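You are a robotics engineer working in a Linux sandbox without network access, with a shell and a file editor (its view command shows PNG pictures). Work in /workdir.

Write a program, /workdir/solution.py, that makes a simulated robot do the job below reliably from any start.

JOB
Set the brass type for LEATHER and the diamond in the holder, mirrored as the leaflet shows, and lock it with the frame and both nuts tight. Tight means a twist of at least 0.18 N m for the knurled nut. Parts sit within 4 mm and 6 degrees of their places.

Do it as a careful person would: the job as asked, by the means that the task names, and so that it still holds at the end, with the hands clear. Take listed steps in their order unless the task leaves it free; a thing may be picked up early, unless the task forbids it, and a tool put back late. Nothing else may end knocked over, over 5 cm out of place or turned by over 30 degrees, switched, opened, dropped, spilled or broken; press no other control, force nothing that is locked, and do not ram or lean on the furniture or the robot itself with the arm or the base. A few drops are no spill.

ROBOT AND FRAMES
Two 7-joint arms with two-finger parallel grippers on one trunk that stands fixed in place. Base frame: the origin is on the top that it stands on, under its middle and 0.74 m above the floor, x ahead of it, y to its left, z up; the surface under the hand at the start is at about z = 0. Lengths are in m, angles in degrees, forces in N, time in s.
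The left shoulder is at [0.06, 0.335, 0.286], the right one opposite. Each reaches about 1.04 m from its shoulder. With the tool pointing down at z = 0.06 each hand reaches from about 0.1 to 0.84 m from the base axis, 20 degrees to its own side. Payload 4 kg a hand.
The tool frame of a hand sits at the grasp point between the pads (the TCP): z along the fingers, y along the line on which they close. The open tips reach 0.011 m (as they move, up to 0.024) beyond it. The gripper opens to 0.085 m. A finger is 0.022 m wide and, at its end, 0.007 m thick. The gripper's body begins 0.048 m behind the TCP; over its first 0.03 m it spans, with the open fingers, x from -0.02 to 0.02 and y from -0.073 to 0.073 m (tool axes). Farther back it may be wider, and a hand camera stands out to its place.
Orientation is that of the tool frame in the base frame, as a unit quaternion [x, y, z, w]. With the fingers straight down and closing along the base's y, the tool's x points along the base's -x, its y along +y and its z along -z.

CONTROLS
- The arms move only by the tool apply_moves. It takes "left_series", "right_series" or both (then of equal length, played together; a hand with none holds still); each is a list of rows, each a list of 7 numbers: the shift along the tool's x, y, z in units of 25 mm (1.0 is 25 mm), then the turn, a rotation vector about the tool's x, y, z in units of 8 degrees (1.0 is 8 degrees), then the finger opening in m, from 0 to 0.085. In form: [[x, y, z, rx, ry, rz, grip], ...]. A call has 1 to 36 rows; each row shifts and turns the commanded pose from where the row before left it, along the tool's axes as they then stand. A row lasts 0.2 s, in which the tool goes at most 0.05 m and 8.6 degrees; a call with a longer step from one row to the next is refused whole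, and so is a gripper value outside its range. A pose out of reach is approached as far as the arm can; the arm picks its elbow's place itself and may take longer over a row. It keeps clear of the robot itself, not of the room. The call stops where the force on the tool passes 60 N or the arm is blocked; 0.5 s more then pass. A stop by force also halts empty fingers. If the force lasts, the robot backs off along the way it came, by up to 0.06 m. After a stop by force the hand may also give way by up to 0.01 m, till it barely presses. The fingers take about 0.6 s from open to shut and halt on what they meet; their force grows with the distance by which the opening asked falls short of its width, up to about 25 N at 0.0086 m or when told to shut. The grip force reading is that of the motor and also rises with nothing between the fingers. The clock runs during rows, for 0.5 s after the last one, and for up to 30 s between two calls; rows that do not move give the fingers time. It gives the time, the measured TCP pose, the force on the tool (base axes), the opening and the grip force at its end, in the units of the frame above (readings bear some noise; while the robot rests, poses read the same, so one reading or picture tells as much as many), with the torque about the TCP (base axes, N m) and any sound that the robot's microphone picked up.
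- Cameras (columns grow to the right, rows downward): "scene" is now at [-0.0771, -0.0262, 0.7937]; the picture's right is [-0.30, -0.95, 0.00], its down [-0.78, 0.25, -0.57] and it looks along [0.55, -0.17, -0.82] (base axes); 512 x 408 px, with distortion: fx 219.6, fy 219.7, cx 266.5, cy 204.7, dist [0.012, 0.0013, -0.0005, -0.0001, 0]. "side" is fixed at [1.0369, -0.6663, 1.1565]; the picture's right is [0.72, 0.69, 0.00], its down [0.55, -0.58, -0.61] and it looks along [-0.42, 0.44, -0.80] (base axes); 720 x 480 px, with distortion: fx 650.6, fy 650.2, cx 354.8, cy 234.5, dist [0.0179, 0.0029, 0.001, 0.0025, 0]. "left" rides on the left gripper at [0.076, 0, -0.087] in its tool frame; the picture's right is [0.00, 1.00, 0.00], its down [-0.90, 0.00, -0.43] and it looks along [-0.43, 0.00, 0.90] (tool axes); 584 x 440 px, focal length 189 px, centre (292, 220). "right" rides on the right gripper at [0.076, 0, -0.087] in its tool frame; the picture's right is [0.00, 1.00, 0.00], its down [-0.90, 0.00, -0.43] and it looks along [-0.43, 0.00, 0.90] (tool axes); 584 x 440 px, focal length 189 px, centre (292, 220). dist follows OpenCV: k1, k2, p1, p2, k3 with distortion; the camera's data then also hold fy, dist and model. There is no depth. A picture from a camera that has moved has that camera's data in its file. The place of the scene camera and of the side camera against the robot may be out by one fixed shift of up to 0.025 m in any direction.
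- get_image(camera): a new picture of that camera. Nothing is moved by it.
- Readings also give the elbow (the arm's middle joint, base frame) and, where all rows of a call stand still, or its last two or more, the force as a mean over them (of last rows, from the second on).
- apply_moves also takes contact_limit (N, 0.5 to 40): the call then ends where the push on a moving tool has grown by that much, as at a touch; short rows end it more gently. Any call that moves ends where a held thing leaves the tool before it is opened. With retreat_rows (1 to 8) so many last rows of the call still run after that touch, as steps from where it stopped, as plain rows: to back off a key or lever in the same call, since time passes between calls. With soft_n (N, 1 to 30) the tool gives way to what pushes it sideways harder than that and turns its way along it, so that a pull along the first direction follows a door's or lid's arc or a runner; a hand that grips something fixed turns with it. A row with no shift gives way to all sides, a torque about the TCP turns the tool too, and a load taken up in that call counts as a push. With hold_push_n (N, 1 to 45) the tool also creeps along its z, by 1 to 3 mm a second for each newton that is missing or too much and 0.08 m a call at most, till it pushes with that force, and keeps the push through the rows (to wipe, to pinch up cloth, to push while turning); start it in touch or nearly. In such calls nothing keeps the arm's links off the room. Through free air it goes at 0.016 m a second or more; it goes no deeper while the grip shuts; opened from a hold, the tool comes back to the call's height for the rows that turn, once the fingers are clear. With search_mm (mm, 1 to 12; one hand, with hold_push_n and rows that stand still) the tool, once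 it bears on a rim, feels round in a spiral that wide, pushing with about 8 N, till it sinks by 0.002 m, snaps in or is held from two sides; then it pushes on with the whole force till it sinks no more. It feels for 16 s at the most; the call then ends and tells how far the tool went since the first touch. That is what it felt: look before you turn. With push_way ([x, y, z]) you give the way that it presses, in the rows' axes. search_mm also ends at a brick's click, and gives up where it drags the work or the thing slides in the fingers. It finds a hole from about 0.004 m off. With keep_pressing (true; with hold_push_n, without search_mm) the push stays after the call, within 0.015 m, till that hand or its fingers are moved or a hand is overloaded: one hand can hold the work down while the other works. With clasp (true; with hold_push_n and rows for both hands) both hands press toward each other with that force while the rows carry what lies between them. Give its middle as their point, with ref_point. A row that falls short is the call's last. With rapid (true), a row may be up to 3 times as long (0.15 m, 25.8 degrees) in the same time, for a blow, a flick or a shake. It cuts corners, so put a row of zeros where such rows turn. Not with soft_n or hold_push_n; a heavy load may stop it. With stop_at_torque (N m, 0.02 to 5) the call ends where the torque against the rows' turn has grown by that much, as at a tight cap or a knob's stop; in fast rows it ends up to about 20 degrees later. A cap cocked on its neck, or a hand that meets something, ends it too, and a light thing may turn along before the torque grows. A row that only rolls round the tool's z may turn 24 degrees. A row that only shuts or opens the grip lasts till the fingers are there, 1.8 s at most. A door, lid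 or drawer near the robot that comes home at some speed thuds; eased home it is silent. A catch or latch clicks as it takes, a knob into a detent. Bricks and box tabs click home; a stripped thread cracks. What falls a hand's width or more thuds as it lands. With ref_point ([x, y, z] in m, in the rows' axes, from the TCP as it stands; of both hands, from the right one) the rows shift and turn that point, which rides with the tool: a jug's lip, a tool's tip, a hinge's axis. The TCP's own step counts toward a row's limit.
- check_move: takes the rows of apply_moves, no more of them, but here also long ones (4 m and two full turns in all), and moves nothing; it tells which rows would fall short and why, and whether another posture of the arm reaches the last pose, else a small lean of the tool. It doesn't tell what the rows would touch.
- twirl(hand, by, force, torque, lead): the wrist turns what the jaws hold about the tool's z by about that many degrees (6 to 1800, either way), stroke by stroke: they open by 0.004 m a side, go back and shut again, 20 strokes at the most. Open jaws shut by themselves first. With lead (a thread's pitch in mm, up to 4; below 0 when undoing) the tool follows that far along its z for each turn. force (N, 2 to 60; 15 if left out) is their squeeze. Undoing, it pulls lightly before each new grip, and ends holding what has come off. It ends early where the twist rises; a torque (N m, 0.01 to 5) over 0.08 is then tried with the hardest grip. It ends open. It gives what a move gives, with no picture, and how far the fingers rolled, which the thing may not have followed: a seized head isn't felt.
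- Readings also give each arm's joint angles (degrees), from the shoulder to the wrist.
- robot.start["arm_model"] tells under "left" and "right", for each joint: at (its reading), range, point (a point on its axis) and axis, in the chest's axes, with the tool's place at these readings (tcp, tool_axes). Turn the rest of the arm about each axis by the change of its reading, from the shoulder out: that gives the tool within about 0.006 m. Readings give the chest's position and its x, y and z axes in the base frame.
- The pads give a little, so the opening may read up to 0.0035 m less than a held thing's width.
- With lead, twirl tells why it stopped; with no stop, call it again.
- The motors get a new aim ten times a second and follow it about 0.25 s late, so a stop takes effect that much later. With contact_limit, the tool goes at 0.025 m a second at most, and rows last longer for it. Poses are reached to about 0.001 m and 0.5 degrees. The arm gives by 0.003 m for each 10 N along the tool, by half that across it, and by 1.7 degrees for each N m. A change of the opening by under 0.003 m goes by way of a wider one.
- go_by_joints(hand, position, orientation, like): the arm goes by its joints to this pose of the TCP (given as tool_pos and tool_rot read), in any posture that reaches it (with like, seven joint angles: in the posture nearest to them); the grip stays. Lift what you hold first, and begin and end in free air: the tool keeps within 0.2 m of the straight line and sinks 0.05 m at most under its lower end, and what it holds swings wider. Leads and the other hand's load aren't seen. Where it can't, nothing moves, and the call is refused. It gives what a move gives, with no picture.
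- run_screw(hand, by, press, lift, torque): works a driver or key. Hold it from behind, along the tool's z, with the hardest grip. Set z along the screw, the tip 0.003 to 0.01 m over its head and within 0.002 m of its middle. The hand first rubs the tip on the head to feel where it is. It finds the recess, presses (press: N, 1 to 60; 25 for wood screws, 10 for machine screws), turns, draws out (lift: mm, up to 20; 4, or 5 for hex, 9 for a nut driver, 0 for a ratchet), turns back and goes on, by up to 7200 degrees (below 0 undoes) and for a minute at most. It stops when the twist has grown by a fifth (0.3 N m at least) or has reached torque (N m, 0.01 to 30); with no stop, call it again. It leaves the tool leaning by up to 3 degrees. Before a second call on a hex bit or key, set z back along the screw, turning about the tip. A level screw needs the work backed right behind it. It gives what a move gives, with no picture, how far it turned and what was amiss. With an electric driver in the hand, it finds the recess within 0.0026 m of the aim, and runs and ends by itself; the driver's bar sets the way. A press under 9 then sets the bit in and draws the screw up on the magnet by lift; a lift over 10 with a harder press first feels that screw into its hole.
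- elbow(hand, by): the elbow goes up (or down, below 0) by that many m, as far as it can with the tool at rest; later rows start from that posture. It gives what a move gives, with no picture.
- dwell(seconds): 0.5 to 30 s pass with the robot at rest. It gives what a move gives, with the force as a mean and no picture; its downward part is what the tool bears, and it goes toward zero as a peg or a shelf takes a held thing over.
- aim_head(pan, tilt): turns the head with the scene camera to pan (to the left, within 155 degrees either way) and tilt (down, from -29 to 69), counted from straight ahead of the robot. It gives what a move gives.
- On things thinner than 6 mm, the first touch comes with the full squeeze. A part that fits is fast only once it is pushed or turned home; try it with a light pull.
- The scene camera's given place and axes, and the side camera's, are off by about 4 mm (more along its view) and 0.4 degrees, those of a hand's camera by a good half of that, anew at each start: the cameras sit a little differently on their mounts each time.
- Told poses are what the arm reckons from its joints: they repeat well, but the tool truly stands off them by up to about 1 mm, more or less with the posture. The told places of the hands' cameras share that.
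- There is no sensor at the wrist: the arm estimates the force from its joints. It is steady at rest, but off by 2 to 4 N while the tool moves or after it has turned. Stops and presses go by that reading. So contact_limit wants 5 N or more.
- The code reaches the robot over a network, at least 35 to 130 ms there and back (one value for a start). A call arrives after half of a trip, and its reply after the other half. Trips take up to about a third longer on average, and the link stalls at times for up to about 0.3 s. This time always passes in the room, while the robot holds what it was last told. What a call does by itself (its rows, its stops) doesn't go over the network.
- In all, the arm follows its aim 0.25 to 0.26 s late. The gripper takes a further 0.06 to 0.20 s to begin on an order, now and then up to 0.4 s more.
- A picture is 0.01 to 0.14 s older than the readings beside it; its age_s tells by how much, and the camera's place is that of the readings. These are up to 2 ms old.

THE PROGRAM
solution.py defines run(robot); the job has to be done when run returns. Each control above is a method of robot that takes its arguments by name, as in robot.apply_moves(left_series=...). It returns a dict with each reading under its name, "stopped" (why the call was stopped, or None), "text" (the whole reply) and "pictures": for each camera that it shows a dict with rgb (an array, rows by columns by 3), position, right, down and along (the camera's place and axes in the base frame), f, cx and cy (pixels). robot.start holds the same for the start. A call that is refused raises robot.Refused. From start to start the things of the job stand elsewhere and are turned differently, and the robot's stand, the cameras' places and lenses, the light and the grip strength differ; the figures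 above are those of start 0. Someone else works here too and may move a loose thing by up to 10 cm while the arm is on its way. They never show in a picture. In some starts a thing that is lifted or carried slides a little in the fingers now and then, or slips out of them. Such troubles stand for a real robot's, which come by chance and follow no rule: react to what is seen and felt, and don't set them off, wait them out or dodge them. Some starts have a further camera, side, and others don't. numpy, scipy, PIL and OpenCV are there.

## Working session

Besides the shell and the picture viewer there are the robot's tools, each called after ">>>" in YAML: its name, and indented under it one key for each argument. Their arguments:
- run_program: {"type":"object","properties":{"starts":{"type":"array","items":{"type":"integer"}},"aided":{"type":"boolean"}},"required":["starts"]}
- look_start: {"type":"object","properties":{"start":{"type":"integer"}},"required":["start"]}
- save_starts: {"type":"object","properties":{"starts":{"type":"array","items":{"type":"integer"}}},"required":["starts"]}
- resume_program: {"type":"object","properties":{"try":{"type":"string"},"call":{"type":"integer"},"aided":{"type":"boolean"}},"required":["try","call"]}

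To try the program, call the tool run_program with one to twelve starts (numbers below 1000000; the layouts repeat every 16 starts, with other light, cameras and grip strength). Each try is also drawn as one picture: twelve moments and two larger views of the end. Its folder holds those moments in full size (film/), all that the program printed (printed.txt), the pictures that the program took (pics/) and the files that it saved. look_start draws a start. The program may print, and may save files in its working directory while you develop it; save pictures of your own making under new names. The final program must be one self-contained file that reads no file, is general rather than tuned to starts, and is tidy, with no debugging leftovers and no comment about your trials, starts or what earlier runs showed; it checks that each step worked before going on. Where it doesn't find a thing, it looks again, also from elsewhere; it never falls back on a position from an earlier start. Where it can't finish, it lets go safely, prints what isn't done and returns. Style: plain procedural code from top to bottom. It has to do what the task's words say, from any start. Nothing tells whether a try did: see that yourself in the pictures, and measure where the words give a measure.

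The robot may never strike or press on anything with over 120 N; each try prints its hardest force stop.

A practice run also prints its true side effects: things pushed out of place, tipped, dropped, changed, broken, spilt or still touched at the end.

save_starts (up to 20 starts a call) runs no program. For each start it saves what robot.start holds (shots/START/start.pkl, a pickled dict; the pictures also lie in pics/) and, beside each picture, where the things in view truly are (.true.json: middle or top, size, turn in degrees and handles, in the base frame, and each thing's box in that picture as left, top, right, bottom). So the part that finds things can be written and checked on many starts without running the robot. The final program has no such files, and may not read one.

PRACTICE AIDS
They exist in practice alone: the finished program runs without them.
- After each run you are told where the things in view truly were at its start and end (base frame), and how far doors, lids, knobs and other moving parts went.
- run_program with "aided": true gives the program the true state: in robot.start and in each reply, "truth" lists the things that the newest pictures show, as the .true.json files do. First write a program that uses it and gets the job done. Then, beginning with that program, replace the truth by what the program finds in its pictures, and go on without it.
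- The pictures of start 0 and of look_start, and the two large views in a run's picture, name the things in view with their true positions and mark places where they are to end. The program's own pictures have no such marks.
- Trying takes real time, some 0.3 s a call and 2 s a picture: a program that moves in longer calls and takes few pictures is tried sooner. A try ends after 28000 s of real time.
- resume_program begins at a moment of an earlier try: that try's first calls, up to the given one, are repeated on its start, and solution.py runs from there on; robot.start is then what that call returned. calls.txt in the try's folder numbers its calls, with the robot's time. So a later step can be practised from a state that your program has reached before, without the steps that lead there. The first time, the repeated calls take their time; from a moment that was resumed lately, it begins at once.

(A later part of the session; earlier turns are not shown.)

>>> run_program:
  starts: [141,142,143,144,145,146,147,148,149,150,151,152]
  aided: true

```text
start 141: the program ran to its end; ended at 2034 s after 961 calls; force stops 0; side effects: none; picture: runs/037_start141/film.png
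truly, at the start (base frame, m): letter l type middle [0.349, 0.068, 0.012], turned 174.0 degrees; letter e type middle [0.102, 0.071, 0.021], turned 35.0 degrees; letter a type middle [0.226, 0.18, 0.012], turned 106.0 degrees; letter t type middle [0.39, -0.149, 0.012], turned 113.0 degrees; letter h type middle [0.296, 0.066, 0.021], turned -155.0 degrees; letter e type middle [0.414, 0.038, 0.012], turned -50.0 degrees; letter r type middle [0.166, -0.142, 0.012], turned -18.0 degrees; diamond type middle [0.252, -0.176, 0.012], turned -99.0 degrees; locking frame middle [0.758, -0.024, 0.024], turned 88.0 degrees; knurled nut middle [0.486, 0.076, 0.012], turned -6.0 degrees; knurled nut middle [0.625, -0.151, 0.012], turned -37.0 degrees; leaflet middle [0.48, 0.306, 0.133], turned 2.0 degrees; letter n type middle [0.174, -0.074, 0.021], turned -2.0 degrees; type board middle [0.2, -0.012, 0.005], turned 0.0 degrees; letter f type middle [0.122, -0.012, 0.021], turned 5.0 degrees
truly, at the end (base frame, m): letter l type middle [0.562, -0.042, 0.036], turned 0.0 degrees; letter e type middle [0.475, -0.042, 0.036], turned 0.0 degrees; letter a type middle [0.529, -0.041, 0.036], turned 0.0 degrees; letter t type middle [0.51, -0.042, 0.036], turned 0.0 degrees; letter h type middle [0.492, -0.042, 0.036], turned 180.0 degrees; letter e type middle [0.547, -0.041, 0.036], turned 0.0 degrees; letter r type middle [0.456, -0.041, 0.036], turned 0.0 degrees; diamond type middle [0.437, -0.041, 0.036], turned -180.0 degrees; locking frame middle [0.499, -0.041, 0.035], turned 0.0 degrees; knurled nut middle [0.395, -0.042, 0.048], turned 22.0 degrees; knurled nut middle [0.605, -0.042, 0.048], turned -31.0 degrees
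Done: the type is set and locked.

start 142: the program ran to its end; ended at 1645 s after 1035 calls; force stops 0; side effects: none; picture: runs/037_start142/film.png
truly, at the start (base frame, m): letter l type middle [0.21, 0.151, 0.012], turned -32.0 degrees; letter e type middle [0.21, -0.224, 0.012], turned 90.0 degrees; letter a type middle [0.386, 0.101, 0.012], turned -14.0 degrees; letter t type middle [0.367, 0.037, 0.012], turned -1.0 degrees; letter h type middle [0.301, -0.012, 0.021], turned 118.0 degrees; letter e type middle [0.158, 0.017, 0.021], turned -62.0 degrees; letter r type middle [0.507, 0.087, 0.012], turned -63.0 degrees; diamond type middle [0.463, 0.075, 0.012], turned 85.0 degrees; locking frame middle [0.773, 0.04, 0.024], turned 78.0 degrees; knurled nut middle [0.624, -0.182, 0.012], turned -126.0 degrees; knurled nut middle [0.56, -0.132, 0.012], turned 141.0 degrees; leaflet middle [0.436, 0.291, 0.133], turned 2.0 degrees; letter n type middle [0.174, -0.074, 0.021], turned -2.0 degrees; type board middle [0.2, -0.012, 0.005], turned 0.0 degrees; letter f type middle [0.122, -0.012, 0.021], turned 5.0 degrees
truly, at the end (base frame, m): letter l type middle [0.563, -0.042, 0.036], turned 0.0 degrees; letter e type middle [0.475, -0.042, 0.036], turned 1.0 degrees; letter a type middle [0.529, -0.042, 0.036], turned 0.0 degrees; letter t type middle [0.512, -0.202, 0.012], turned 0.0 degrees; letter h type middle [0.492, -0.042, 0.036], turned -180.0 degrees; letter e type middle [0.547, -0.042, 0.036], turned 0.0 degrees; letter r type middle [0.456, -0.042, 0.036], turned 1.0 degrees; diamond type middle [0.501, 0.058, 0.012], turned 29.0 degrees; locking frame middle [0.773, 0.04, 0.024], turned 78.0 degrees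; knurled nut middle [0.624, -0.182, 0.012], turned -126.0 degrees; knurled nut middle [0.56, -0.132, 0.012], turned 141.0 degrees
Not done: setting the letter T, setting the letter H, setting the letter E, setting the letter R, setting the diamond, setting the frame, setting the nut, setting the nut

start 143: the program ran to its end; ended at 1893 s after 844 calls; force stops 0; side effects: none; picture: runs/037_start143/film.png
truly, at the start (base frame, m): letter l type middle [0.458, -0.037, 0.012], turned 162.0 degrees; letter e type middle [0.41, 0.129, 0.012], turned -113.0 degrees; letter a type middle [0.533, -0.177, 0.012], turned -52.0 degrees; letter t type middle [0.364, -0.339, 0.012], turned -162.0 degrees; letter h type middle [0.153, -0.158, 0.012], turned -65.0 degrees; letter e type middle [0.015, 0.098, 0.012], turned -21.0 degrees; letter r type middle [0.323, 0.063, 0.012], turned 70.0 degrees; diamond type middle [0.359, -0.078, 0.012], turned -143.0 degrees; locking frame middle [0.609, -0.377, 0.024], turned 51.0 degrees; knurled nut middle [0.751, -0.548, 0.012], turned 157.0 degrees; knurled nut middle [0.533, -0.389, 0.021], turned -155.0 degrees; leaflet middle [0.623, -0.011, 0.133], turned -42.0 degrees; frame rest middle [0.641, -0.402, 0.011], turned -39.0 degrees; type board middle [0.204, -0.008, 0.005], turned -45.0 degrees
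truly, at the end (base frame, m): letter l type middle [0.439, -0.286, 0.036], turned -45.0 degrees; letter e type middle [0.377, -0.223, 0.036], turned -45.0 degrees; letter a type middle [0.415, -0.262, 0.036], turned -45.0 degrees; letter t type middle [0.402, -0.249, 0.036], turned -45.0 degrees; letter h type middle [0.389, -0.236, 0.036], turned -45.0 degrees; letter e type middle [0.428, -0.274, 0.036], turned -45.0 degrees; letter r type middle [0.364, -0.21, 0.036], turned -45.0 degrees; diamond type middle [0.351, -0.198, 0.036], turned 135.0 degrees; locking frame middle [0.394, -0.241, 0.035], turned 135.0 degrees; knurled nut middle [0.469, -0.316, 0.048], turned -168.0 degrees; knurled nut middle [0.32, -0.168, 0.048], turned -104.0 degrees
Done: the type is set and locked.

start 144: the program ran to its end; ended at 1719 s after 756 calls; force stops 0; side effects: none; picture: runs/037_start144/film.png
truly, at the start (base frame, m): letter l type middle [0.457, 0.032, 0.012], turned -116.0 degrees; letter e type middle [0.267, -0.296, 0.012], turned -114.0 degrees; letter a type middle [0.164, 0.033, 0.021], turned -6.0 degrees; letter t type middle [0.472, -0.179, 0.012], turned 156.0 degrees; letter h type middle [0.49, -0.122, 0.012], turned -7.0 degrees; letter e type middle [0.228, 0.167, 0.012], turned -50.0 degrees; letter r type middle [0.316, -0.138, 0.012], turned -178.0 degrees; diamond type middle [0.389, 0.099, 0.012], turned 61.0 degrees; locking frame middle [0.806, -0.092, 0.024], turned 98.0 degrees; knurled nut middle [0.665, 0.058, 0.012], turned 111.0 degrees; knurled nut middle [0.903, 0.013, 0.021], turned 6.0 degrees; leaflet middle [0.618, 0.264, 0.133], turned -7.0 degrees; letter n type middle [0.174, -0.074, 0.021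], turned -2.0 degrees; type board middle [0.2, -0.012, 0.005], turned 0.0 degrees
truly, at the end (base frame, m): letter l type middle [0.562, -0.043, 0.036], turned 0.0 degrees; letter e type middle [0.475, -0.042, 0.036], turned 0.0 degrees; letter a type middle [0.529, -0.042, 0.036], turned 0.0 degrees; letter t type middle [0.51, -0.042, 0.036], turned 0.0 degrees; letter h type middle [0.492, -0.042, 0.036], turned 0.0 degrees; letter e type middle [0.547, -0.042, 0.036], turned 0.0 degrees; letter r type middle [0.456, -0.042, 0.036], turned 0.0 degrees; diamond type middle [0.439, -0.042, 0.036], turned 0.0 degrees; locking frame middle [0.5, -0.043, 0.035], turned 180.0 degrees; knurled nut middle [0.605, -0.042, 0.048], turned 81.0 degrees; knurled nut middle [0.395, -0.042, 0.048], turned -16.0 degrees
Done: the type is set and locked.

start 145: the program ran to its end; ended at 1563 s after 701 calls; force stops 0; side effects: none; picture: runs/037_start145/film.png
truly, at the start (base frame, m): letter l type middle [0.303, -0.009, 0.021], turned 22.0 degrees; letter e type middle [0.126, -0.105, 0.021], turned -82.0 degrees; letter a type middle [0.551, 0.053, 0.012], turned 99.0 degrees; letter t type middle [0.12, 0.102, 0.012], turned -89.0 degrees; letter h type middle [0.347, -0.106, 0.012], turned -73.0 degrees; letter e type middle [0.52, -0.188, 0.012], turned 54.0 degrees; letter r type middle [0.551, -0.133, 0.012], turned 77.0 degrees; diamond type middle [0.421, 0.07, 0.012], turned 121.0 degrees; locking frame middle [0.735, 0.045, 0.024], turned 82.0 degrees; knurled nut middle [0.786, -0.02, 0.021], turned -151.0 degrees; knurled nut middle [0.949, -0.108, 0.012], turned 107.0 degrees; leaflet middle [0.48, 0.316, 0.133],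 turned -2.0 degrees; letter n type middle [0.177, -0.112, 0.021], turned -1.0 degrees; type board middle [0.203, -0.05, 0.005], turned 1.0 degrees
truly, at the end (base frame, m): letter l type middle [0.562, -0.042, 0.036], turned 0.0 degrees; letter e type middle [0.474, -0.042, 0.036], turned 0.0 degrees; letter a type middle [0.529, -0.042, 0.036], turned 0.0 degrees; letter t type middle [0.509, -0.042, 0.036], turned 0.0 degrees; letter h type middle [0.491, -0.042, 0.036], turned 0.0 degrees; letter e type middle [0.547, -0.042, 0.036], turned 0.0 degrees; letter r type middle [0.455, -0.042, 0.036], turned 0.0 degrees; diamond type middle [0.438, -0.042, 0.036], turned -180.0 degrees; locking frame middle [0.5, -0.041, 0.035], turned 180.0 degrees; knurled nut middle [0.395, -0.042, 0.048], turned -130.0 degrees; knurled nut middle [0.605, -0.042, 0.048], turned 114.0 degrees
Done: the type is set and locked.

start 146: the program ran to its end; ended at 1509 s after 663 calls; force stops 0; side effects: none; picture: runs/037_start146/film.png
truly, at the start (base frame, m): letter l type middle [0.01, -0.125, 0.012], turned -74.0 degrees; letter e type middle [0.412, 0.099, 0.012], turned 151.0 degrees; letter a type middle [0.176, 0.213, 0.012], turned -110.0 degrees; letter t type middle [0.16, -0.198, 0.012], turned -95.0 degrees; letter h type middle [0.217, 0.134, 0.012], turned -167.0 degrees; letter e type middle [0.175, 0.034, 0.021], turned 156.0 degrees; letter r type middle [0.09, 0.032, 0.021], turned -105.0 degrees; diamond type middle [0.506, 0.122, 0.012], turned 97.0 degrees; locking frame middle [0.802, -0.08, 0.024], turned 101.0 degrees; knurled nut middle [0.558, 0.158, 0.012], turned 17.0 degrees; knurled nut middle [0.559, 0.08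, 0.012], turned -144.0 degrees; leaflet middle [0.49, 0.311, 0.133], turned 2.0 degrees; letter n type middle [0.169, -0.082, 0.021], turned 0.0 degrees; type board middle [0.193, -0.019, 0.005], turned 2.0 degrees; letter f type middle [0.115, -0.021, 0.021], turned 7.0 degrees
truly, at the end (base frame, m): letter l type middle [0.562, -0.042, 0.036], turned 0.0 degrees; letter e type middle [0.475, -0.042, 0.036], turned 0.0 degrees; letter a type middle [0.529, -0.042, 0.036], turned 0.0 degrees; letter t type middle [0.51, -0.042, 0.036], turned 0.0 degrees; letter h type middle [0.492, -0.042, 0.036], turned 180.0 degrees; letter e type middle [0.547, -0.043, 0.036], turned 0.0 degrees; letter r type middle [0.456, -0.043, 0.036], turned -1.0 degrees; diamond type middle [0.439, -0.042, 0.036], turned 178.0 degrees; locking frame middle [0.5, -0.042, 0.035], turned 180.0 degrees; knurled nut middle [0.395, -0.042, 0.048], turned -92.0 degrees; knurled nut middle [0.605, -0.042, 0.048], turned -24.0 degrees
Done: the type is set and locked.

start 147: the program ran to its end; ended at 1484 s after 629 calls; force stops 0; side effects: none; picture: runs/037_start147/film.png
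truly, at the start (base frame, m): letter l type middle [0.295, -0.209, 0.012], turned -19.0 degrees; letter e type middle [0.345, 0.054, 0.012], turned -155.0 degrees; letter a type middle [0.244, -0.203, 0.012], turned 21.0 degrees; letter t type middle [0.108, 0.08, 0.021], turned 65.0 degrees; letter h type middle [0.256, 0.158, 0.012], turned 138.0 degrees; letter e type middle [0.46, 0.111, 0.012], turned -82.0 degrees; letter r type middle [0.435, -0.163, 0.012], turned 143.0 degrees; diamond type middle [0.053, -0.124, 0.012], turned 161.0 degrees; locking frame middle [0.791, -0.005, 0.024], turned 101.0 degrees; knurled nut middle [0.594, 0.176, 0.012], turned -33.0 degrees; knurled nut middle [0.659, -0.171, 0.012], turned -69.0 degrees; leaflet middle [0.434, 0.323, 0.133], turned -3.0 degrees; type board middle [0.2, -0.012, 0.005], turned 0.0 degrees
truly, at the end (base frame, m): letter l type middle [0.562, -0.043, 0.036], turned 0.0 degrees; letter e type middle [0.547, -0.042, 0.036], turned 0.0 degrees; letter a type middle [0.529, -0.043, 0.036], turned 0.0 degrees; letter t type middle [0.51, -0.042, 0.036], turned 0.0 degrees; letter h type middle [0.492, -0.042, 0.036], turned 180.0 degrees; letter e type middle [0.475, -0.042, 0.036], turned 0.0 degrees; letter r type middle [0.456, -0.042, 0.036], turned 0.0 degrees; diamond type middle [0.437, -0.043, 0.036], turned 180.0 degrees; locking frame middle [0.501, -0.043, 0.035], turned 180.0 degrees; knurled nut middle [0.605, -0.042, 0.048], turned -65.0 degrees; knurled nut middle [0.395, -0.042, 0.048], turned -93.0 degrees
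Done: the type is set and locked.

start 148: the program ran to its end; ended at 1777 s after 823 calls; force stops 0; side effects: none; picture: runs/037_start148/film.png
truly, at the start (base frame, m): letter l type middle [0.281, -0.131, 0.008], turned 63.0 degrees; letter e type middle [0.194, -0.171, 0.012], turned -127.0 degrees; letter a type middle [0.55, 0.034, 0.012], turned -147.0 degrees; letter t type middle [0.134, 0.046, 0.021], turned 114.0 degrees; letter h type middle [0.455, 0.096, 0.012], turned -77.0 degrees; letter e type middle [0.504, 0.101, 0.012], turned 23.0 degrees; letter r type middle [0.215, -0.236, 0.012], turned -59.0 degrees; diamond type middle [0.243, 0.19, 0.012], turned 78.0 degrees; locking frame middle [0.797, 0.028, 0.024], turned 57.0 degrees; knurled nut middle [0.518, -0.231, 0.012], turned 14.0 degrees; knurled nut middle [0.797, -0.113, 0.021], turned -18.0 degrees; leaflet middle [0.568, 0.307, 0.133], turned -4.0 degrees
truly, at the end (base frame, m): letter l type middle [0.562, -0.042, 0.036], turned 0.0 degrees; letter e type middle [0.475, -0.043, 0.036], turned 1.0 degrees; letter a type middle [0.529, -0.042, 0.036], turned 0.0 degrees; letter t type middle [0.51, -0.042, 0.036], turned 0.0 degrees; letter h type middle [0.492, -0.042, 0.036], turned 0.0 degrees; letter e type middle [0.547, -0.042, 0.036], turned 0.0 degrees; letter r type middle [0.456, -0.042, 0.036], turned 1.0 degrees; diamond type middle [0.439, -0.043, 0.036], turned 1.0 degrees; locking frame middle [0.501, -0.042, 0.035], turned 0.0 degrees; knurled nut middle [0.395, -0.042, 0.048], turned 48.0 degrees; knurled nut middle [0.605, -0.042, 0.048], turned -46.0 degrees
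Done: the type is set and locked.

start 149: the program ran to its end; ended at 2116 s after 993 calls; force stops 0; side effects: none; picture: runs/037_start149/film.png
truly, at the start (base frame, m): letter l type middle [0.339, -0.004, 0.008], turned 130.0 degrees; letter e type middle [0.581, -0.159, 0.012], turned -20.0 degrees; letter a type middle [0.1, 0.052, 0.021], turned 150.0 degrees; letter t type middle [0.467, 0.057, 0.012], turned -138.0 degrees; letter h type middle [0.381, 0.063, 0.012], turned -147.0 degrees; letter e type middle [0.159, -0.222, 0.012], turned -117.0 degrees; letter r type middle [0.086, -0.131, 0.012], turned -156.0 degrees; diamond type middle [0.044, -0.088, 0.012], turned 177.0 degrees; locking frame middle [0.744, -0.093, 0.024], turned 99.0 degrees; knurled nut middle [0.591, -0.212, 0.012], turned -88.0 degrees; knurled nut middle [0.868, 0.082, 0.012], turned -102.0 degrees; leaflet middle [0.492, 0.325, 0.133], turned 0.0 degrees; frame rest middle [0.783, -0.086, 0.011], turned 9.0 degrees; letter n type middle [0.174, -0.074, 0.021], turned -2.0 degrees; type board middle [0.2, -0.012, 0.005], turned 0.0 degrees
truly, at the end (base frame, m): letter l type middle [0.562, -0.043, 0.036], turned 0.0 degrees; letter e type middle [0.474, -0.042, 0.036], turned 0.0 degrees; letter a type middle [0.529, -0.042, 0.036], turned 0.0 degrees; letter t type middle [0.51, -0.042, 0.036], turned 0.0 degrees; letter h type middle [0.492, -0.042, 0.036], turned 180.0 degrees; letter e type middle [0.547, -0.042, 0.036], turned 0.0 degrees; letter r type middle [0.456, -0.042, 0.036], turned 0.0 degrees; diamond type middle [0.439, -0.042, 0.036], turned 179.0 degrees; locking frame middle [0.5, -0.042, 0.035], turned 180.0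 degrees; knurled nut middle [0.605, -0.042, 0.048], turned 96.0 degrees; knurled nut middle [0.395, -0.042, 0.048], turned 74.0 degrees
Done: the type is set and locked.

start 150: the program ran to its end; ended at 1681 s after 694 calls; force stops 0; side effects: none; picture: runs/037_start150/film.png
truly, at the start (base frame, m): letter l type middle [0.406, -0.005, 0.012], turned 63.0 degrees; letter e type middle [0.285, -0.256, 0.012], turned 135.0 degrees; letter a type middle [0.297, 0.08, 0.021], turned -132.0 degrees; letter t type middle [-0.041, -0.116, 0.012], turned -23.0 degrees; letter h type middle [0.426, -0.115, 0.012], turned -21.0 degrees; letter e type middle [0.328, -0.327, 0.012], turned 169.0 degrees; letter r type middle [0.495, -0.118, 0.012], turned -28.0 degrees; diamond type middle [0.191, -0.151, 0.012], turned 9.0 degrees; locking frame middle [0.558, -0.512, 0.024], turned 48.0 degrees; knurled nut middle [0.566, -0.304, 0.012], turned 137.0 degrees; knurled nut middle [0.54, -0.176, 0.012], turned -73.0 degrees; leaflet middle [0.673, -0.068, 0.133], turned -50.0 degrees; frame rest middle [0.587, -0.539, 0.011], turned -42.0 degrees; type board middle [0.217, 0.038, 0.005], turned -39.0 degrees
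truly, at the end (base frame, m): letter l type middle [0.439, -0.286, 0.036], turned -45.0 degrees; letter e type middle [0.377, -0.224, 0.036], turned -45.0 degrees; letter a type middle [0.415, -0.262, 0.036], turned -45.0 degrees; letter t type middle [0.402, -0.249, 0.036], turned -45.0 degrees; letter h type middle [0.389, -0.236, 0.036], turned -45.0 degrees; letter e type middle [0.428, -0.275, 0.036], turned -45.0 degrees; letter r type middle [0.364, -0.211, 0.036], turned -45.0 degrees; diamond type middle [0.352, -0.199, 0.036], turned 136.0 degrees; locking frame middle [0.395, -0.242, 0.035], turned -45.0 degrees; knurled nut middle [0.469, -0.316, 0.048], turned 154.0 degrees; knurled nut middle [0.32, -0.168, 0.048], turned -55.0 degrees
Done: the type is set and locked.

start 151: the program ran to its end; ended at 1912 s after 885 calls; force stops 0; side effects: none; picture: runs/037_start151/film.png
truly, at the start (base frame, m): letter l type middle [0.237, -0.189, 0.012], turned -169.0 degrees; letter e type middle [0.474, 0.063, 0.012], turned 69.0 degrees; letter a type middle [0.146, 0.123, 0.01], turned -122.0 degrees; letter t type middle [0.5, -0.138, 0.012], turned -80.0 degrees; letter h type middle [0.387, -0.256, 0.012], turned 35.0 degrees; letter e type middle [0.197, 0.034, 0.021], turned -92.0 degrees; letter r type middle [0.316, 0.235, 0.012], turned -40.0 degrees; diamond type middle [0.402, 0.045, 0.012], turned -84.0 degrees; locking frame middle [0.805, -0.077, 0.024], turned 75.0 degrees; knurled nut middle [0.644, 0.099, 0.012], turned -107.0 degrees; knurled nut middle [0.614, -0.142, 0.012], turned -113.0 degrees; type board middle [0.206, 0.004, 0.005], turned -4.0 degrees; leaflet middle [0.577, 0.273, 0.133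], turned 1.0 degrees; letter n type middle [0.175, -0.057, 0.021], turned -6.0 degrees; letter f type middle [0.128, 0.009, 0.021], turned 1.0 degrees
truly, at the end (base frame, m): letter l type middle [0.562, -0.042, 0.036], turned 0.0 degrees; letter e type middle [0.547, -0.042, 0.036], turned 0.0 degrees; letter a type middle [0.529, -0.042, 0.036], turned 0.0 degrees; letter t type middle [0.51, -0.042, 0.036], turned 0.0 degrees; letter h type middle [0.492, -0.042, 0.036], turned 0.0 degrees; letter e type middle [0.475, -0.042, 0.036], turned 0.0 degrees; letter r type middle [0.456, -0.042, 0.036], turned 0.0 degrees; diamond type middle [0.439, -0.042, 0.036], turned 0.0 degrees; locking frame middle [0.499, -0.041, 0.035], turned 0.0 degrees; knurled nut middle [0.395, -0.042, 0.048], turned -164.0 degrees; knurled nut middle [0.605, -0.042, 0.048], turned -20.0 degrees
Done: the type is set and locked.

start 152: the program ran to its end; ended at 1818 s after 806 calls; force stops 0; side effects: none; picture: runs/037_start152/film.png
truly, at the start (base frame, m): letter l type middle [0.028, -0.182, 0.012], turned 43.0 degrees; letter e type middle [0.257, 0.114, 0.012], turned -46.0 degrees; letter a type middle [0.137, -0.244, 0.012], turned 175.0 degrees; letter t type middle [0.391, -0.104, 0.012], turned 96.0 degrees; letter h type middle [0.096, -0.17, 0.012], turned -75.0 degrees; letter e type middle [0.328, -0.071, 0.012], turned -1.0 degrees; letter r type middle [0.141, 0.121, 0.012], turned -118.0 degrees; diamond type middle [0.202, -0.219, 0.012], turned -76.0 degrees; locking frame middle [0.574, -0.467, 0.024], turned 67.0 degrees; knurled nut middle [0.678, -0.262, 0.012], turned 145.0 degrees; knurled nut middle [0.718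, -0.446, 0.021], turned 31.0 degrees; leaflet middle [0.534, 0.032, 0.133], turned -58.0 degrees; frame rest middle [0.611, -0.483, 0.011], turned -23.0 degrees; type board middle [0.204, -0.008, 0.005], turned -45.0 degrees
truly, at the end (base frame, m): letter l type middle [0.439, -0.286, 0.036], turned -45.0 degrees; letter e type middle [0.427, -0.275, 0.036], turned -45.0 degrees; letter a type middle [0.415, -0.263, 0.036], turned -45.0 degrees; letter t type middle [0.401, -0.249, 0.036], turned -45.0 degrees; letter h type middle [0.388, -0.236, 0.036], turned 135.0 degrees; letter e type middle [0.376, -0.224, 0.036], turned -45.0 degrees; letter r type middle [0.363, -0.211, 0.036], turned -45.0 degrees; diamond type middle [0.351, -0.198, 0.036], turned -45.0 degrees; locking frame middle [0.395, -0.242, 0.035], turned -45.0 degrees; knurled nut middle [0.469, -0.316, 0.048], turned 4.0 degrees; knurled nut middle [0.32, -0.168, 0.048], turned 103.0 degrees
Done: the type is set and locked.
```

```bash
cd /workdir; for s in $(seq 141 152); do echo $s drops $(grep -c CHAOS runs/037_start$s/log.txt) slips $(grep -c "slipped" runs/037_start$s/log.txt) $(grep -E "DELTA|SOUND" runs/037_start$s/log.txt | grep -iE "DELTA|crack" | cut -d' ' -f2-); done; grep -n "plan D" runs/037_start142/log.txt | head -3
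```

```text
141 drops 6 slips 12 DELTA 26 strength 26.1 True DELTA 28 strength 26.4 True
142 drops 4 slips 4
143 drops 6 slips 6 DELTA 23 strength 21.3 True DELTA 24 strength 20 True
144 drops 4 slips 6 DELTA 31 strength 30 True DELTA 32 strength 29.3 True
145 drops 4 slips 5 DELTA 19 strength 19.7 True DELTA 21 strength 19.5 True
146 drops 4 slips 4 DELTA 28 strength 30.4 True DELTA 30 strength 30.8 True
147 drops 4 slips 4 DELTA 31 strength 36.1 True DELTA 32 strength 35.4 True
148 drops 6 slips 6 DELTA 24 strength 24.8 True DELTA 22 strength 25 True
149 drops 6 slips 10 DELTA 33 strength 34.7 True DELTA 34 strength 35.2 True
150 drops 4 slips 4 DELTA 25 strength 26.1 True DELTA 26 strength 25.5 True
151 drops 6 slips 6 DELTA 30 strength 29.9 True DELTA 32 strength 29.8 True
152 drops 6 slips 6 DELTA 34 strength 37.7 True DELTA 34 strength 37.8 True
134:950 == plan D [464 75 12] skip 0 (right seat lean 0 to [439 -42.1 36]) cpu 0.0349
150:986 == plan D [440 -41.5 36] skip 0 (right move lean 0 to [501 57.8 12]) cpu 4.17
187:1246 == plan D [650 83.7 6.5] skip 0 (left turn lean -26 to [381 -252 12]) cpu 0.812
```

```bash
cd /workdir; wc -l runs/037_start142/log.txt; awk '$1>400' runs/037_start142/log.txt | grep -v -E "seat \[|fit_frame" | sed -E 's/ cpu [0-9.e-]+//' | cut -c1-170 | head -170
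```

```text
267 runs/037_start142/log.txt
406 press [0.3 0.5 -1.4] 0.005 stop (-0.7 1.3 0.1) w 19.2 21.3
408 look at E [621 -252 15]
416 recognise (245 247 249) [621 -252 15.5] ((L 0.11 0 -29 1) (F 0.25 0 -31 1) (L 0.271 0 150 1)) (L off [-1.1 0.1 0] -28 0)
424 recognise (251 253 255) [510 -210 15.5] () (nut off [50 78.4 -3.5] 141 0)
432 recognise (257 259 261) [450 -162 15.5] () (nut off [110 29.6 -3.5] 141 0)
432 BRING FAILED
432 check_line 1
437 sighted 263 L seat NONE 0.152 (nut off [-3.4 -90.8 -24] 141 0)
437 sighted 265 L seat NONE 0.195 (nut off [-3.4 -90.8 -24] 141 0)
437 sighted 267 L seat NONE 0.465 (nut off [-3.4 -90.8 -24] 141 0)
437 == plan L [640 -261 12] skip 1 (right seat lean 0 to [562 -42.2 36])
452 sighted 270 L  [1.9 0 0 0 0 10.4] 0.224 (L off [-2.8 1 0] -28 0)
470 press [0.7 -0.3 0.1] 0.004 stop (0.4 0.8 0.9) w 19.2 20.3
471 insert ok [0 -0.4 0.3]
474 == plan E [210 -225 12] skip 0 (left seat lean 0 to [548 -43.3 36])
488 sighted 292 E  [-1.2 -0.8 0 0 0 0.5] 0.055 (E off [-0.8 1.9 0] 90 0)
508 press [0.5 -0.7 3] 0  (0.4 0.4 3.7) w 18.8 20.3
510 insert FAILED [-5.1 -0.6 53.6]
519 CHAOS drop E end [367 -160 89.8]
520 PRINT The letter E slipped out of the fingers.
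521 LOOK AGAIN E [328 -176 70.4]
549 recognise (323 325 327) [373 -156 15.5] () (E off [-62.7 25.1 -3.5] 29 0)
557 recognise (329 331 333) [530 -42.3 38.6] ((L 0.131 0.024 1 0) (L 0.133 0.024 -179 0) (T 0.137 0.024 1 0)) (E off [-2.5 0.7 0.5] 164 90)
565 recognise (335 337 339) [318 -124 15.5] ((E 0.082 0 30 1) (F 0.138 0 29 1) (E 0.375 0.009 30 1)) (E off [-0.6 -0.3 0] 29 0)
565 BRING FAILED
565 check_line 1
573 == plan L [538 -42.7 31.5] skip 0 (right move lean 0 to [621 57.7 7.5])
586 sighted 348 L  [0 0 0 0 0 0] 0.0554 (E off [-2.5 0.7 0.5] 164 90)
598 NOT FREE 357 ([446 -252 16])
603 NOT FREE 361 ([446 -252 16] [624 -250 16])
614 CHAOS drop L end [635 58.6 88.3]
615 PRINT The letter L slipped out of the fingers.
616 LOOK AGAIN L [611 33.3 74.1]
632 recognise (380 382 384) [629 42 15.5] ((L 0.065 0 103 0) (L 0.07 0 -77 0) (D 0.078 0 -77 0)) (E off [-0.7 -0.1 0.5] -77 90)
639 recognise (386 388 390) [650 80.1 15.5] ((D 0.074 0 60 0) (D 0.074 0 -120 0) (L 0.095 0 -120 0)) (L off [-1.8 -0.7 1.5] -118 90)
646 recognise (392 394 396) [766 -25.4 15.5] () (frame off [6.6 65.4 8.5] 78 0)
653 recognise (398 400 402) [624 -250 15.5] () (nut off [-0.5 68.1 -3.5] -126 0)
664 recognise (404 406 408) [446 -252 15.5] () (nut off [114 120 -3.5] 141 0)
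664 BRING FAILED
664 check_line 1
671 sighted 410 L seat NONE 0.209 (nut off [-2.5 -89 -24] 141 0)
671 == plan E [311 -131 12] skip 1 (right seat lean 0 to [548 -42.2 36])
675 sighted 417 E  [0.9 -0.3 0 0 0 -0.4] 0.0667 (E off [-1.6 -0.5 0] 29 0)
694 press [0.5 0.1 0] 0.004  (-1 -1.8 3.5) w 18.8 21.1
695 insert ok [0.6 0.2 0]
698 == plan A [387 102 12] skip 0 (right seat lean 0 to [529 -42.2 36])
701 sighted 436 A  [1 -0.5 0 0 0 -0.2] 0.0727 (A off [-1.5 0.2 0] -14 0)
719 press [0.3 0.4 -0.4] 0.004  (-2.1 -0.4 6.4) w 18.8 20.7
720 insert ok [0.3 0.5 -0.4]
723 == plan T [368 36.8 12] skip 0 (right seat lean 0 to [510 -42.2 36])
726 sighted 455 T  [0.5 0 0 0 0 0.5] 0.0613 (T off [-1 0.2 0] -1 0)
744 press [0.3 0.5 0] 0.004 stop (-1.3 -2.4 0.3) w 19.2 20.7
744 insert ok [0.4 0.5 0]
747 == plan H [302 -12.1 21] skip 0 (right seat lean 0 to [492 -42.2 36])
753 sighted 474 H  [0.6 -0.3 0 0 0 2.9] 0.0505 (H off [-0.8 0.8 0] 118 0)
773 press [0.4 0.4 -0.2] 0.004  (-2 -1.2 5) w 18.8 20.9
774 insert ok [0.5 0.4 -0.2]
777 == plan L [628 45.1 7.5] skip 0 (right move lean 0 to [381 58 7.5])
792 sighted 493 L  [0 0 0 0 0 0] 0.0353 (E off [-0.7 -0.1 0.5] -77 90)
811 press [0.3 -0.5 14.1] 0.005 stop (0.1 -0.6 0.9) w 0 11.3
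813 look at L [381 58 7.5]
821 recognise (511 513 515) [381 58 15.5] ((L 0.067 0 132 0) (L 0.076 0 -49 0) (D 0.088 0 -48 0)) (E off [-0.7 -0.7 0.5] -47 90)
821 == plan L [379 60.7 7.5] skip 0 (right turn lean -33 to [301 -202 12])
832 sighted 520 L  [0 0 0 0 0 0] 0.117 (E off [-0.7 -0.7 0.5] -47 90)
860 press [-0.3 0.4 0.4] 0.005 stop (1.4 1.4 -0.8) w 18.8 20.4
862 look at L [301 -202 12]
873 recognise (540 542 544) [301 -202 15.5] ((E 0.091 0 -80 1) (E 0.093 0 -78 1) (E 0.238 0 101 1)) (E off [-1.1 0.2 0] -78 0)
873 == plan E [301 -201 12] skip 0 (left seat lean 0 to [475 -43.4 36])
887 sighted 550 E  [1 0.4 0 0 0 1.3] 0.0682 (E off [-1.7 1.2 0] -78 0)
907 press [0.2 0.6 1.9] 0.004 stop (-1.4 1.7 1.8) w 18.8 20.2
908 insert ok [0.3 0.5 1.9]
910 == plan R [508 86.6 12] skip 0 (right seat lean 0 to [456 -42.1 36])
925 sighted 572 R  [-0.7 0.1 0 0 0 0.3] 0.0819 (R off [-0.8 -0.2 0] -63 0)
946 press [0.2 0.2 2.6] 0.004 stop (-1.2 1.2 0) w 18.8 20.8
947 insert ok [0.2 0.2 2.6]
950 == plan D [464 75 12] skip 0 (right seat lean 0 to [439 -42.1 36])
956 sighted 592 D  [-0.8 0.3 0 0 0 -1.7] 0.0534 (D off [-0.2 0.8 0] 85 0)
976 press [-0.3 -0.1 -0.3] 0.004 stop (0.3 -0.4 1.8) w 18.8 21.1
977 insert ok [-0.2 -0.1 -0.3]
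980 check_line 8
986 sighted 611 L seat NONE 0.0499 (E off [-15.5 1 0] -1 0)
986 sighted 613 L seat NONE 0.233 (E off [-15.5 1 0] -1 0)
986 sighted 615 L seat NONE 0.233 (E off [-15.5 1 0] -1 0)
986 == plan D [440 -41.5 36] skip 0 (right move lean 0 to [501 57.8 12])
993 sighted 618 D  [-0.2 -0.2 0 0 0 -0.1] 0.149 (D off [-0.5 -0.2 0] 0 0)
1011 press [0.4 0.1 -0.3] 0.005  (-0.3 -1.3 6.1) w 18.8 20.5
1014 look at D [501 57.8 12]
1021 recognise (634 636 638) [501 57.8 15.5] ((D 0.126 0 30 1) (D 0.126 0 -150 1)) (D off [-0.9 0 0] 30 0)
1021 == plan R [456 -41.5 36] skip 0 (right move lean 0 to [381 58 12])
1029 sighted 641 R  [0.3 -0.4 0 0 0 -2.7] 0.087 (R off [-0.6 -0.1 0] 0 0)
1046 press [-0.3 -0.1 -0.1] 0.005 stop (-0.6 -0.3 0.3) w 19.2 20.8
1049 look at R [381 58 12]
1056 recognise (657 659 661) [381 58 15.5] ((R 0.091 0 29 1) (F 0.155 0 30 1) (F 0.198 0 23 1)) (R off [-0.6 -0.2 0] 30 0)
1056 == plan E [474 -43.8 36] skip 0 (right move lean 0 to [381 -152 12])
1064 sighted 664 E  [1.3 1.8 0 0 0 -0.5] 0.0899 (E off [-0.6 0 0] -1 0)
1082 press [0.1 0.1 -0.1] 0.005 stop (-0.8 0.6 -0.2) w 19.2 21.3
1084 look at E [381 -152 12]
1098 recognise (680 682 684) [381 -152 15.5] ((E 0.086 0 30 1) (E 0.086 0 30 1) (F 0.137 0 30 1)) (E off [0 -0.2 0] 30 0)
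1098 == plan H [493 -42.1 36] skip 0 (right move lean 0 to [441 -202 12])
1106 sighted 687 H  [2.6 0 0 0 0 -0.9] 0.19 (H off [-2.4 0.2 0] 179 0)
1129 press [0.2 0.2 -0.1] 0.005 stop (0 0.6 1.6) w 18.8 20.6
1131 look at H [441 -202 12]
1143 recognise (703 705 707) [441 -202 15.5] ((H 0.164 0 30 1) (H 0.164 0 -150 1) (H 0.165 0 30 1)) (H off [-0.4 -0.2 0] 30 0)
1154 recognise (709 711 713) [427 -218 15.5] ((T 0.073 0 -150 1) (T 0.185 0 30 1) (L 0.348 0 -153 1)) (T off [-0.4 -0.1 0] -150 0)
1154 == plan T [511 -41.6 36] skip 0 (right move lean 0 to [561 -202 12])
1169 sighted 716 T  NONE 0.439 (A off [18.6 -0.4 0] 0 0)
1169 LOOK AGAIN T [511 -41.6 36]
1176 TAKE FAILED
1176 BRING FAILED
1176 check_line 0
1176 == plan A [529 -42.7 36] skip 0 (right move lean 0 to [561 -202 12])
1183 sighted 726 A  [0.9 0.9 0 0 0 2] 0.0759 (A off [-0.3 -0.2 0] 0 0)
1200 press [0.2 -0.3 -0.5] 0.005 stop (-0.2 -0.3 -0.8) w 18.8 20.9
1203 look at A [561 -202 12]
1211 recognise (742 744 746) [561 -202 15.5] ((A 0.094 0 1 1) (A 0.213 0 -121 1) (A 0.224 0 119 1)) (A off [-0.9 0.1 0] 0 0)
1211 == plan E [548 -42.3 36] skip 0 (right move lean 0 to [621 -252 12])
1218 sighted 749 E  [0.1 0.7 0 0 0 -0.7] 0.151 (E off [0.1 -0.4 0] 0 0)
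1236 press [0.3 0.1 0.1] 0.005  (-2.6 0.1 6.8) w 18.8 20.5
1239 look at E [621 -252 12]
1246 recognise (765 767 769) [621 -252 15.5] ((E 0.103 0 1 1) (E 0.105 0 0 1) (F 0.145 0 0 1)) (E off [-1.1 0 0] 0 0)
1246 == plan D [650 83.7 6.5] skip 0 (left turn lean -26 to [381 -252 12])
1259 sighted 775 D  [0 0 0 0 0 0] 0.181 (L off [-1.8 -0.7 1.5] -118 90)
1288 press [0.1 -0.3 1.4] 0.005 stop (-1.4 1.4 -0.9) w 18.8 20.7
1291 look at D [381 -252 12]
1310 recognise (796 798 800) [381 -252 15.5] ((L 0.095 0 -31 1) (F 0.216 0 -32 1) (L 0.234 0 150 1)) (L off [-0.7 -0.2 0] -30 0)
1310 == plan L [380 -251 12] skip 0 (right seat lean 0 to [562 -42.2 36])
1314 sighted 803 L  [0.6 0.2 0 0 0 0.3] 0.055 (L off [-1.3 0 0] -30 0)
1333 press [0.2 0.5 -0.2] 0.004  (-0.6 1 3.6) w 18.8 20.9
1334 insert ok [0.3 0.6 -0.2]
1337 == plan E [381 -152 12] skip 0 (right seat lean 0 to [548 -42.2 36])
1346 sighted 822 E  [-0.4 0.4 0 0 0 -0.3] 0.0656 (E off [0.6 -0.4 0] 30 0)
1364 press [-0.8 0.4 -0.2] 0.004 stop (-0.8 -0.7 -0.1) w 18.8 20.5
1365 insert ok [-0.7 0.4 -0.2]
1368 == plan A [561 -202 12] skip 0 (right seat lean 0 to [529 -42.2 36])
1371 sighted 841 A  [-0.3 -0.1 0 0 0 -0.2] 0.0713 (A off [-0.6 0.2 0] 0 0)
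1388 press [-0.1 0 0.1] 0.004  (-0.7 -0.6 7.4) w 18.8 20.4
1389 insert ok [0 0 0.1]
1392 == plan T [427 -210 12] skip 0 (right seat lean 0 to [510 -42.2 36])
1400 sighted 860 T  [-1.3 0.3 0 0 0 0] 0.0695 (T off [-1.7 -0.5 0] -150 0)
1422 press [-0.9 0.7 0.1] 0.004  (-6.2 -0.6 4.5) w 18.8 20.5
1423 insert ok [-0.9 0.7 0.1]
1426 == plan H [443 -201 12] skip 0 (right seat lean 0 to [492 -42.2 36])
1430 sighted 879 H  NONE 0.538 (nut off [117 68.8 0] 141 0)
1430 LOOK AGAIN H [443 -201 12]
1445 recognise (888 890 892) [491 -50.5 38.6] ((H 0.159 0.024 -2 0.9) (H 0.159 0.024 178 0.9) (H 0.163 0.024 -3 0.9)) (H off [-5.7 0.8 -2.3] 180 0)
1445 TAKE FAILED
1445 BRING FAILED
1445 check_line 4
1458 == plan H [498 -41.8 38.3] skip 0 (right move lean 0 to [441 -152 14.9])
1466 sighted 901 H  [0.9 0.7 -0.4 0.9 0 2] 0.244 (H off [-6.8 0.1 -2.3] 180 0)
1484 press [0.2 -0.4 -0.4] 0.005 stop (0.3 0.6 -0.2) w 18.8 20.6
1486 look at H [501 -202 14.9]
1494 recognise (917 919 921) [501 -202 15.5] ((T 0.097 0 0 1) (H 0.117 0 0 1) (H 0.117 0 -180 1)) (T off [-0.8 0 0] 0 0)
1501 recognise (923 925 927) [491 -211 15.5] ((H 0.098 0 0 1) (H 0.098 0 -180 1) (T 0.222 0 90 1)) (H off [-0.6 0 0] -180 0)
1501 == plan H [495 -202 12] skip 0 (right seat lean 0 to [492 -42.2 36])
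1504 sighted 930 H  [-0.8 0 0 0 0 -0.1] 0.111 (H off [0.3 0 0] -180 0)
1521 press [0.1 0.4 -0.2] 0.004  (-1 0 7.3) w 19.2 20.7
1522 insert ok [0.2 0.4 -0.2]
1525 == plan E [622 -252 12] skip 0 (right seat lean 0 to [474 -42.1 36])
1528 sighted 949 E  [-0.9 0.1 0 0 0 -0.2] 0.0735 (E off [-0.2 -0.1 0] 0 0)
1547 press [0.1 -0.2 -0.2] 0.004 stop (-1.2 1.2 1.1) w 19.2 20.8
1548 insert ok [0.1 -0.1 -0.2]
1550 == plan R [382 58.2 12] skip 0 (right seat lean 0 to [456 -42.1 36])
1553 sighted 968 R  [-0.6 0.3 0 0 0 0.2] 0.067 (R off [0.1 -0.2 0] 30 0)
1571 press [-0.5 -0.4 -0.1] 0.004 stop (0.9 0.3 1.6) w 18.8 20.4
1572 insert ok [-0.4 -0.4 -0.1]
1574 == plan D [502 58 12] skip 0 (right seat lean 0 to [439 -42.1 36])
1578 sighted 987 D  [-0.6 0.3 0 0 0 0] 0.0715 (D off [-0.3 0 0] 30 0)
1596 press [-0.3 -0.3 0.4] 0.004 stop (-0.2 -0.1 -0.2) w 18.8 21
1596 insert ok [-0.3 -0.2 0.4]
```

```bash
cd /workdir; awk '$1>255 && $1<=476' runs/037_start142/log.txt | grep -v -E "fit_frame" | sed -E 's/ cpu [0-9.e-]+//' | cut -c1-190; echo ...; awk '$1>1596' runs/037_start142/log.txt | sed -E 's/ cpu [0-9.e-]+//' | cut -c1-170; awk '$1>564 && $1<=672' runs/037_start142/log.txt | grep "seat"| cut -c1-170
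```

```text
267 CHAOS drop E start [157 20.5 98.7]
268 PRINT The letter E slipped out of the fingers.
269 LOOK AGAIN E [158 19.7 79.4]
294 recognise (167 169 171) [159 13.9 15.5] ((E 0.037 0.009 -67 1) (F 0.469 0.009 122 1) (L 0.477 0 -171 1)) (E off [-0.9 0.6 0] -67 0)
294 BRING FAILED
294 check_line 1
301 sighted 173 L seat [-0.3 -1 0 0 0 0.1] 0.0197 (L off [-1.1 0.3 0] 0 0)
309 recognise (179 181 183) [726 -24.5 15.5] () (frame off [46.6 64.5 8.5] 78 0)
309 == plan E [160 16.4 21] skip 0 (right seat lean 0 to [548 -42.2 36])
322 sighted 187 E  [-0.2 0.7 0 0 0 -1.1] 0.0349 (E off [-1.5 0.1 0] -67 0)
340 CHAOS drop E end [544 -42.2 114]
341 PRINT The letter E slipped out of the fingers.
342 LOOK AGAIN E [448 -27.4 90.4]
358 recognise (207 209 211) [535 -42.5 38.6] ((E 0.178 0.024 -174 0.9) (E 0.179 0.024 -175 0.9) (L 0.184 0.024 17 0.7)) (E off [-1.3 -0.1 -0.4] 0 36)
358 BRING FAILED
358 check_line 1
371 sighted 213 L seat [0.9 -0.4 0 0 0 -1.3] 0.00984 (L off [-2.2 -0.4 0] 0 0)
371 == plan E [543 -41.9 38.4] skip 1 (right move lean 15 to [501 -202 15])
378 sighted 220 E  [0.3 -0.4 -0.1 0.3 0 0.6] 0.18 (E off [-0.9 -0.5 -0.4] 0 36)
391 NOT FREE 229 ([510 -210 16])
395 NOT FREE 233 ([510 -210 16] [450 -162 16])
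399 NOT FREE 237 ([510 -210 16] [450 -162 16] [630 -260 16])
406 press [0.3 0.5 -1.4] 0.005 stop (-0.7 1.3 0.1) w 19.2 21.3
408 look at E [621 -252 15]
416 recognise (245 247 249) [621 -252 15.5] ((L 0.11 0 -29 1) (F 0.25 0 -31 1) (L 0.271 0 150 1)) (L off [-1.1 0.1 0] -28 0)
424 recognise (251 253 255) [510 -210 15.5] () (nut off [50 78.4 -3.5] 141 0)
432 recognise (257 259 261) [450 -162 15.5] () (nut off [110 29.6 -3.5] 141 0)
432 BRING FAILED
432 check_line 1
437 sighted 263 L seat NONE 0.152 (nut off [-3.4 -90.8 -24] 141 0)
437 sighted 265 L seat NONE 0.195 (nut off [-3.4 -90.8 -24] 141 0)
437 sighted 267 L seat NONE 0.465 (nut off [-3.4 -90.8 -24] 141 0)
437 == plan L [640 -261 12] skip 1 (right seat lean 0 to [562 -42.2 36])
452 sighted 270 L  [1.9 0 0 0 0 10.4] 0.224 (L off [-2.8 1 0] -28 0)
470 press [0.7 -0.3 0.1] 0.004 stop (0.4 0.8 0.9) w 19.2 20.3
471 insert ok [0 -0.4 0.3]
474 sighted 286 L seat [0.1 -0.7 0 0 0 3.6] 0.0821 (L off [-4.5 1 0] 0 0)
474 == plan E [210 -225 12] skip 0 (left seat lean 0 to [548 -43.3 36])
...
1599 sighted 1003 D seat [-0.2 0.2 0 0 0 1.5] 0.0521 (D off [-0.7 -0.1 0] 0 0)
1599 check_line 8
1606 sighted 1006 L seat NONE 0.0521 (L off [-0.5 0 0] 0 0)
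1606 sighted 1008 L seat [0 0.4 0 0 0 1.9] 0.0176 (L off [-0.6 -0.5 0] 0 0)
1606 sighted 1006 E seat [0.4 0.4 0 0 0 -0.1] 0.0167 (E off [-1 -0.8 0] 0 0)
1606 sighted 1006 A seat [0.6 0.6 0 0 0 0.4] 0.0177 (A off [-0.9 -0.5 0] 0 0)
1606 sighted 1006 T seat NONE 0.325 (A off [18.2 -0.9 0] 0 0)
1606 sighted 1008 T seat NONE 0.455 (A off [18.2 -0.9 0] 0 0)
1606 sighted 1010 T seat NONE 0.437 (A off [18.2 -0.9 0] 0 0)
1606 sighted 1006 H seat [0.7 0.1 0 0 0 -0.4] 0.0175 (H off [-1.2 -0.9 0] -180 0)
1606 sighted 1006 E seat [-0.1 0.1 0 0 0 -3.1] 0.0234 (E off [-1.2 -0.5 0] 0 0)
1606 sighted 1006 R seat [1 -0.1 0 0 0 1.1] 0.0292 (R off [-0.2 -0.1 0] 0 0)
1606 sighted 1006 D seat [0.3 0.2 0 0 0 -1.9] 0.0349 (D off [-1 -0.4 0] 0 0)
1606 == plan D [439 -41.9 36] skip 0 (right move lean 0 to [501 57.8 12])
1612 sighted 1013 D  [0.4 0.1 0 0 0 1.2] 0.122 (D off [-1.1 -0.2 0] 0 0)
1629 press [0.2 0.4 -0.1] 0.005  (-3 -2.8 6.6) w 19.2 20.7
1632 look at D [501 57.8 12]
1640 recognise (1029 1031 1033) [501 57.8 15.5] ((D 0.123 0 29 1) (D 0.123 0 -151 1)) (D off [-0.7 -0.4 0] 29 0)
1645 PRINT Not done: setting the letter T, setting the letter H, setting the letter E, setting the letter R, setting the diamond, setting the frame, setting the nut, sett
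1645 end calls 1035
573 sighted 341 L seat [0 0.3 0 0 0 -6.5] 0.019 (L off [-0.5 0.6 0] -2 0)
671 sighted 410 L seat NONE 0.209 (nut off [-2.5 -89 -24] 141 0)
671 sighted 412 L seat [-3.1 -3 0 0 0 -1.9] 0.0766 (nut off [0.4 -85.9 -24] 141 0)
671 == plan E [311 -131 12] skip 1 (right seat lean 0 to [548 -42.2 36]) cpu 0.0365
```

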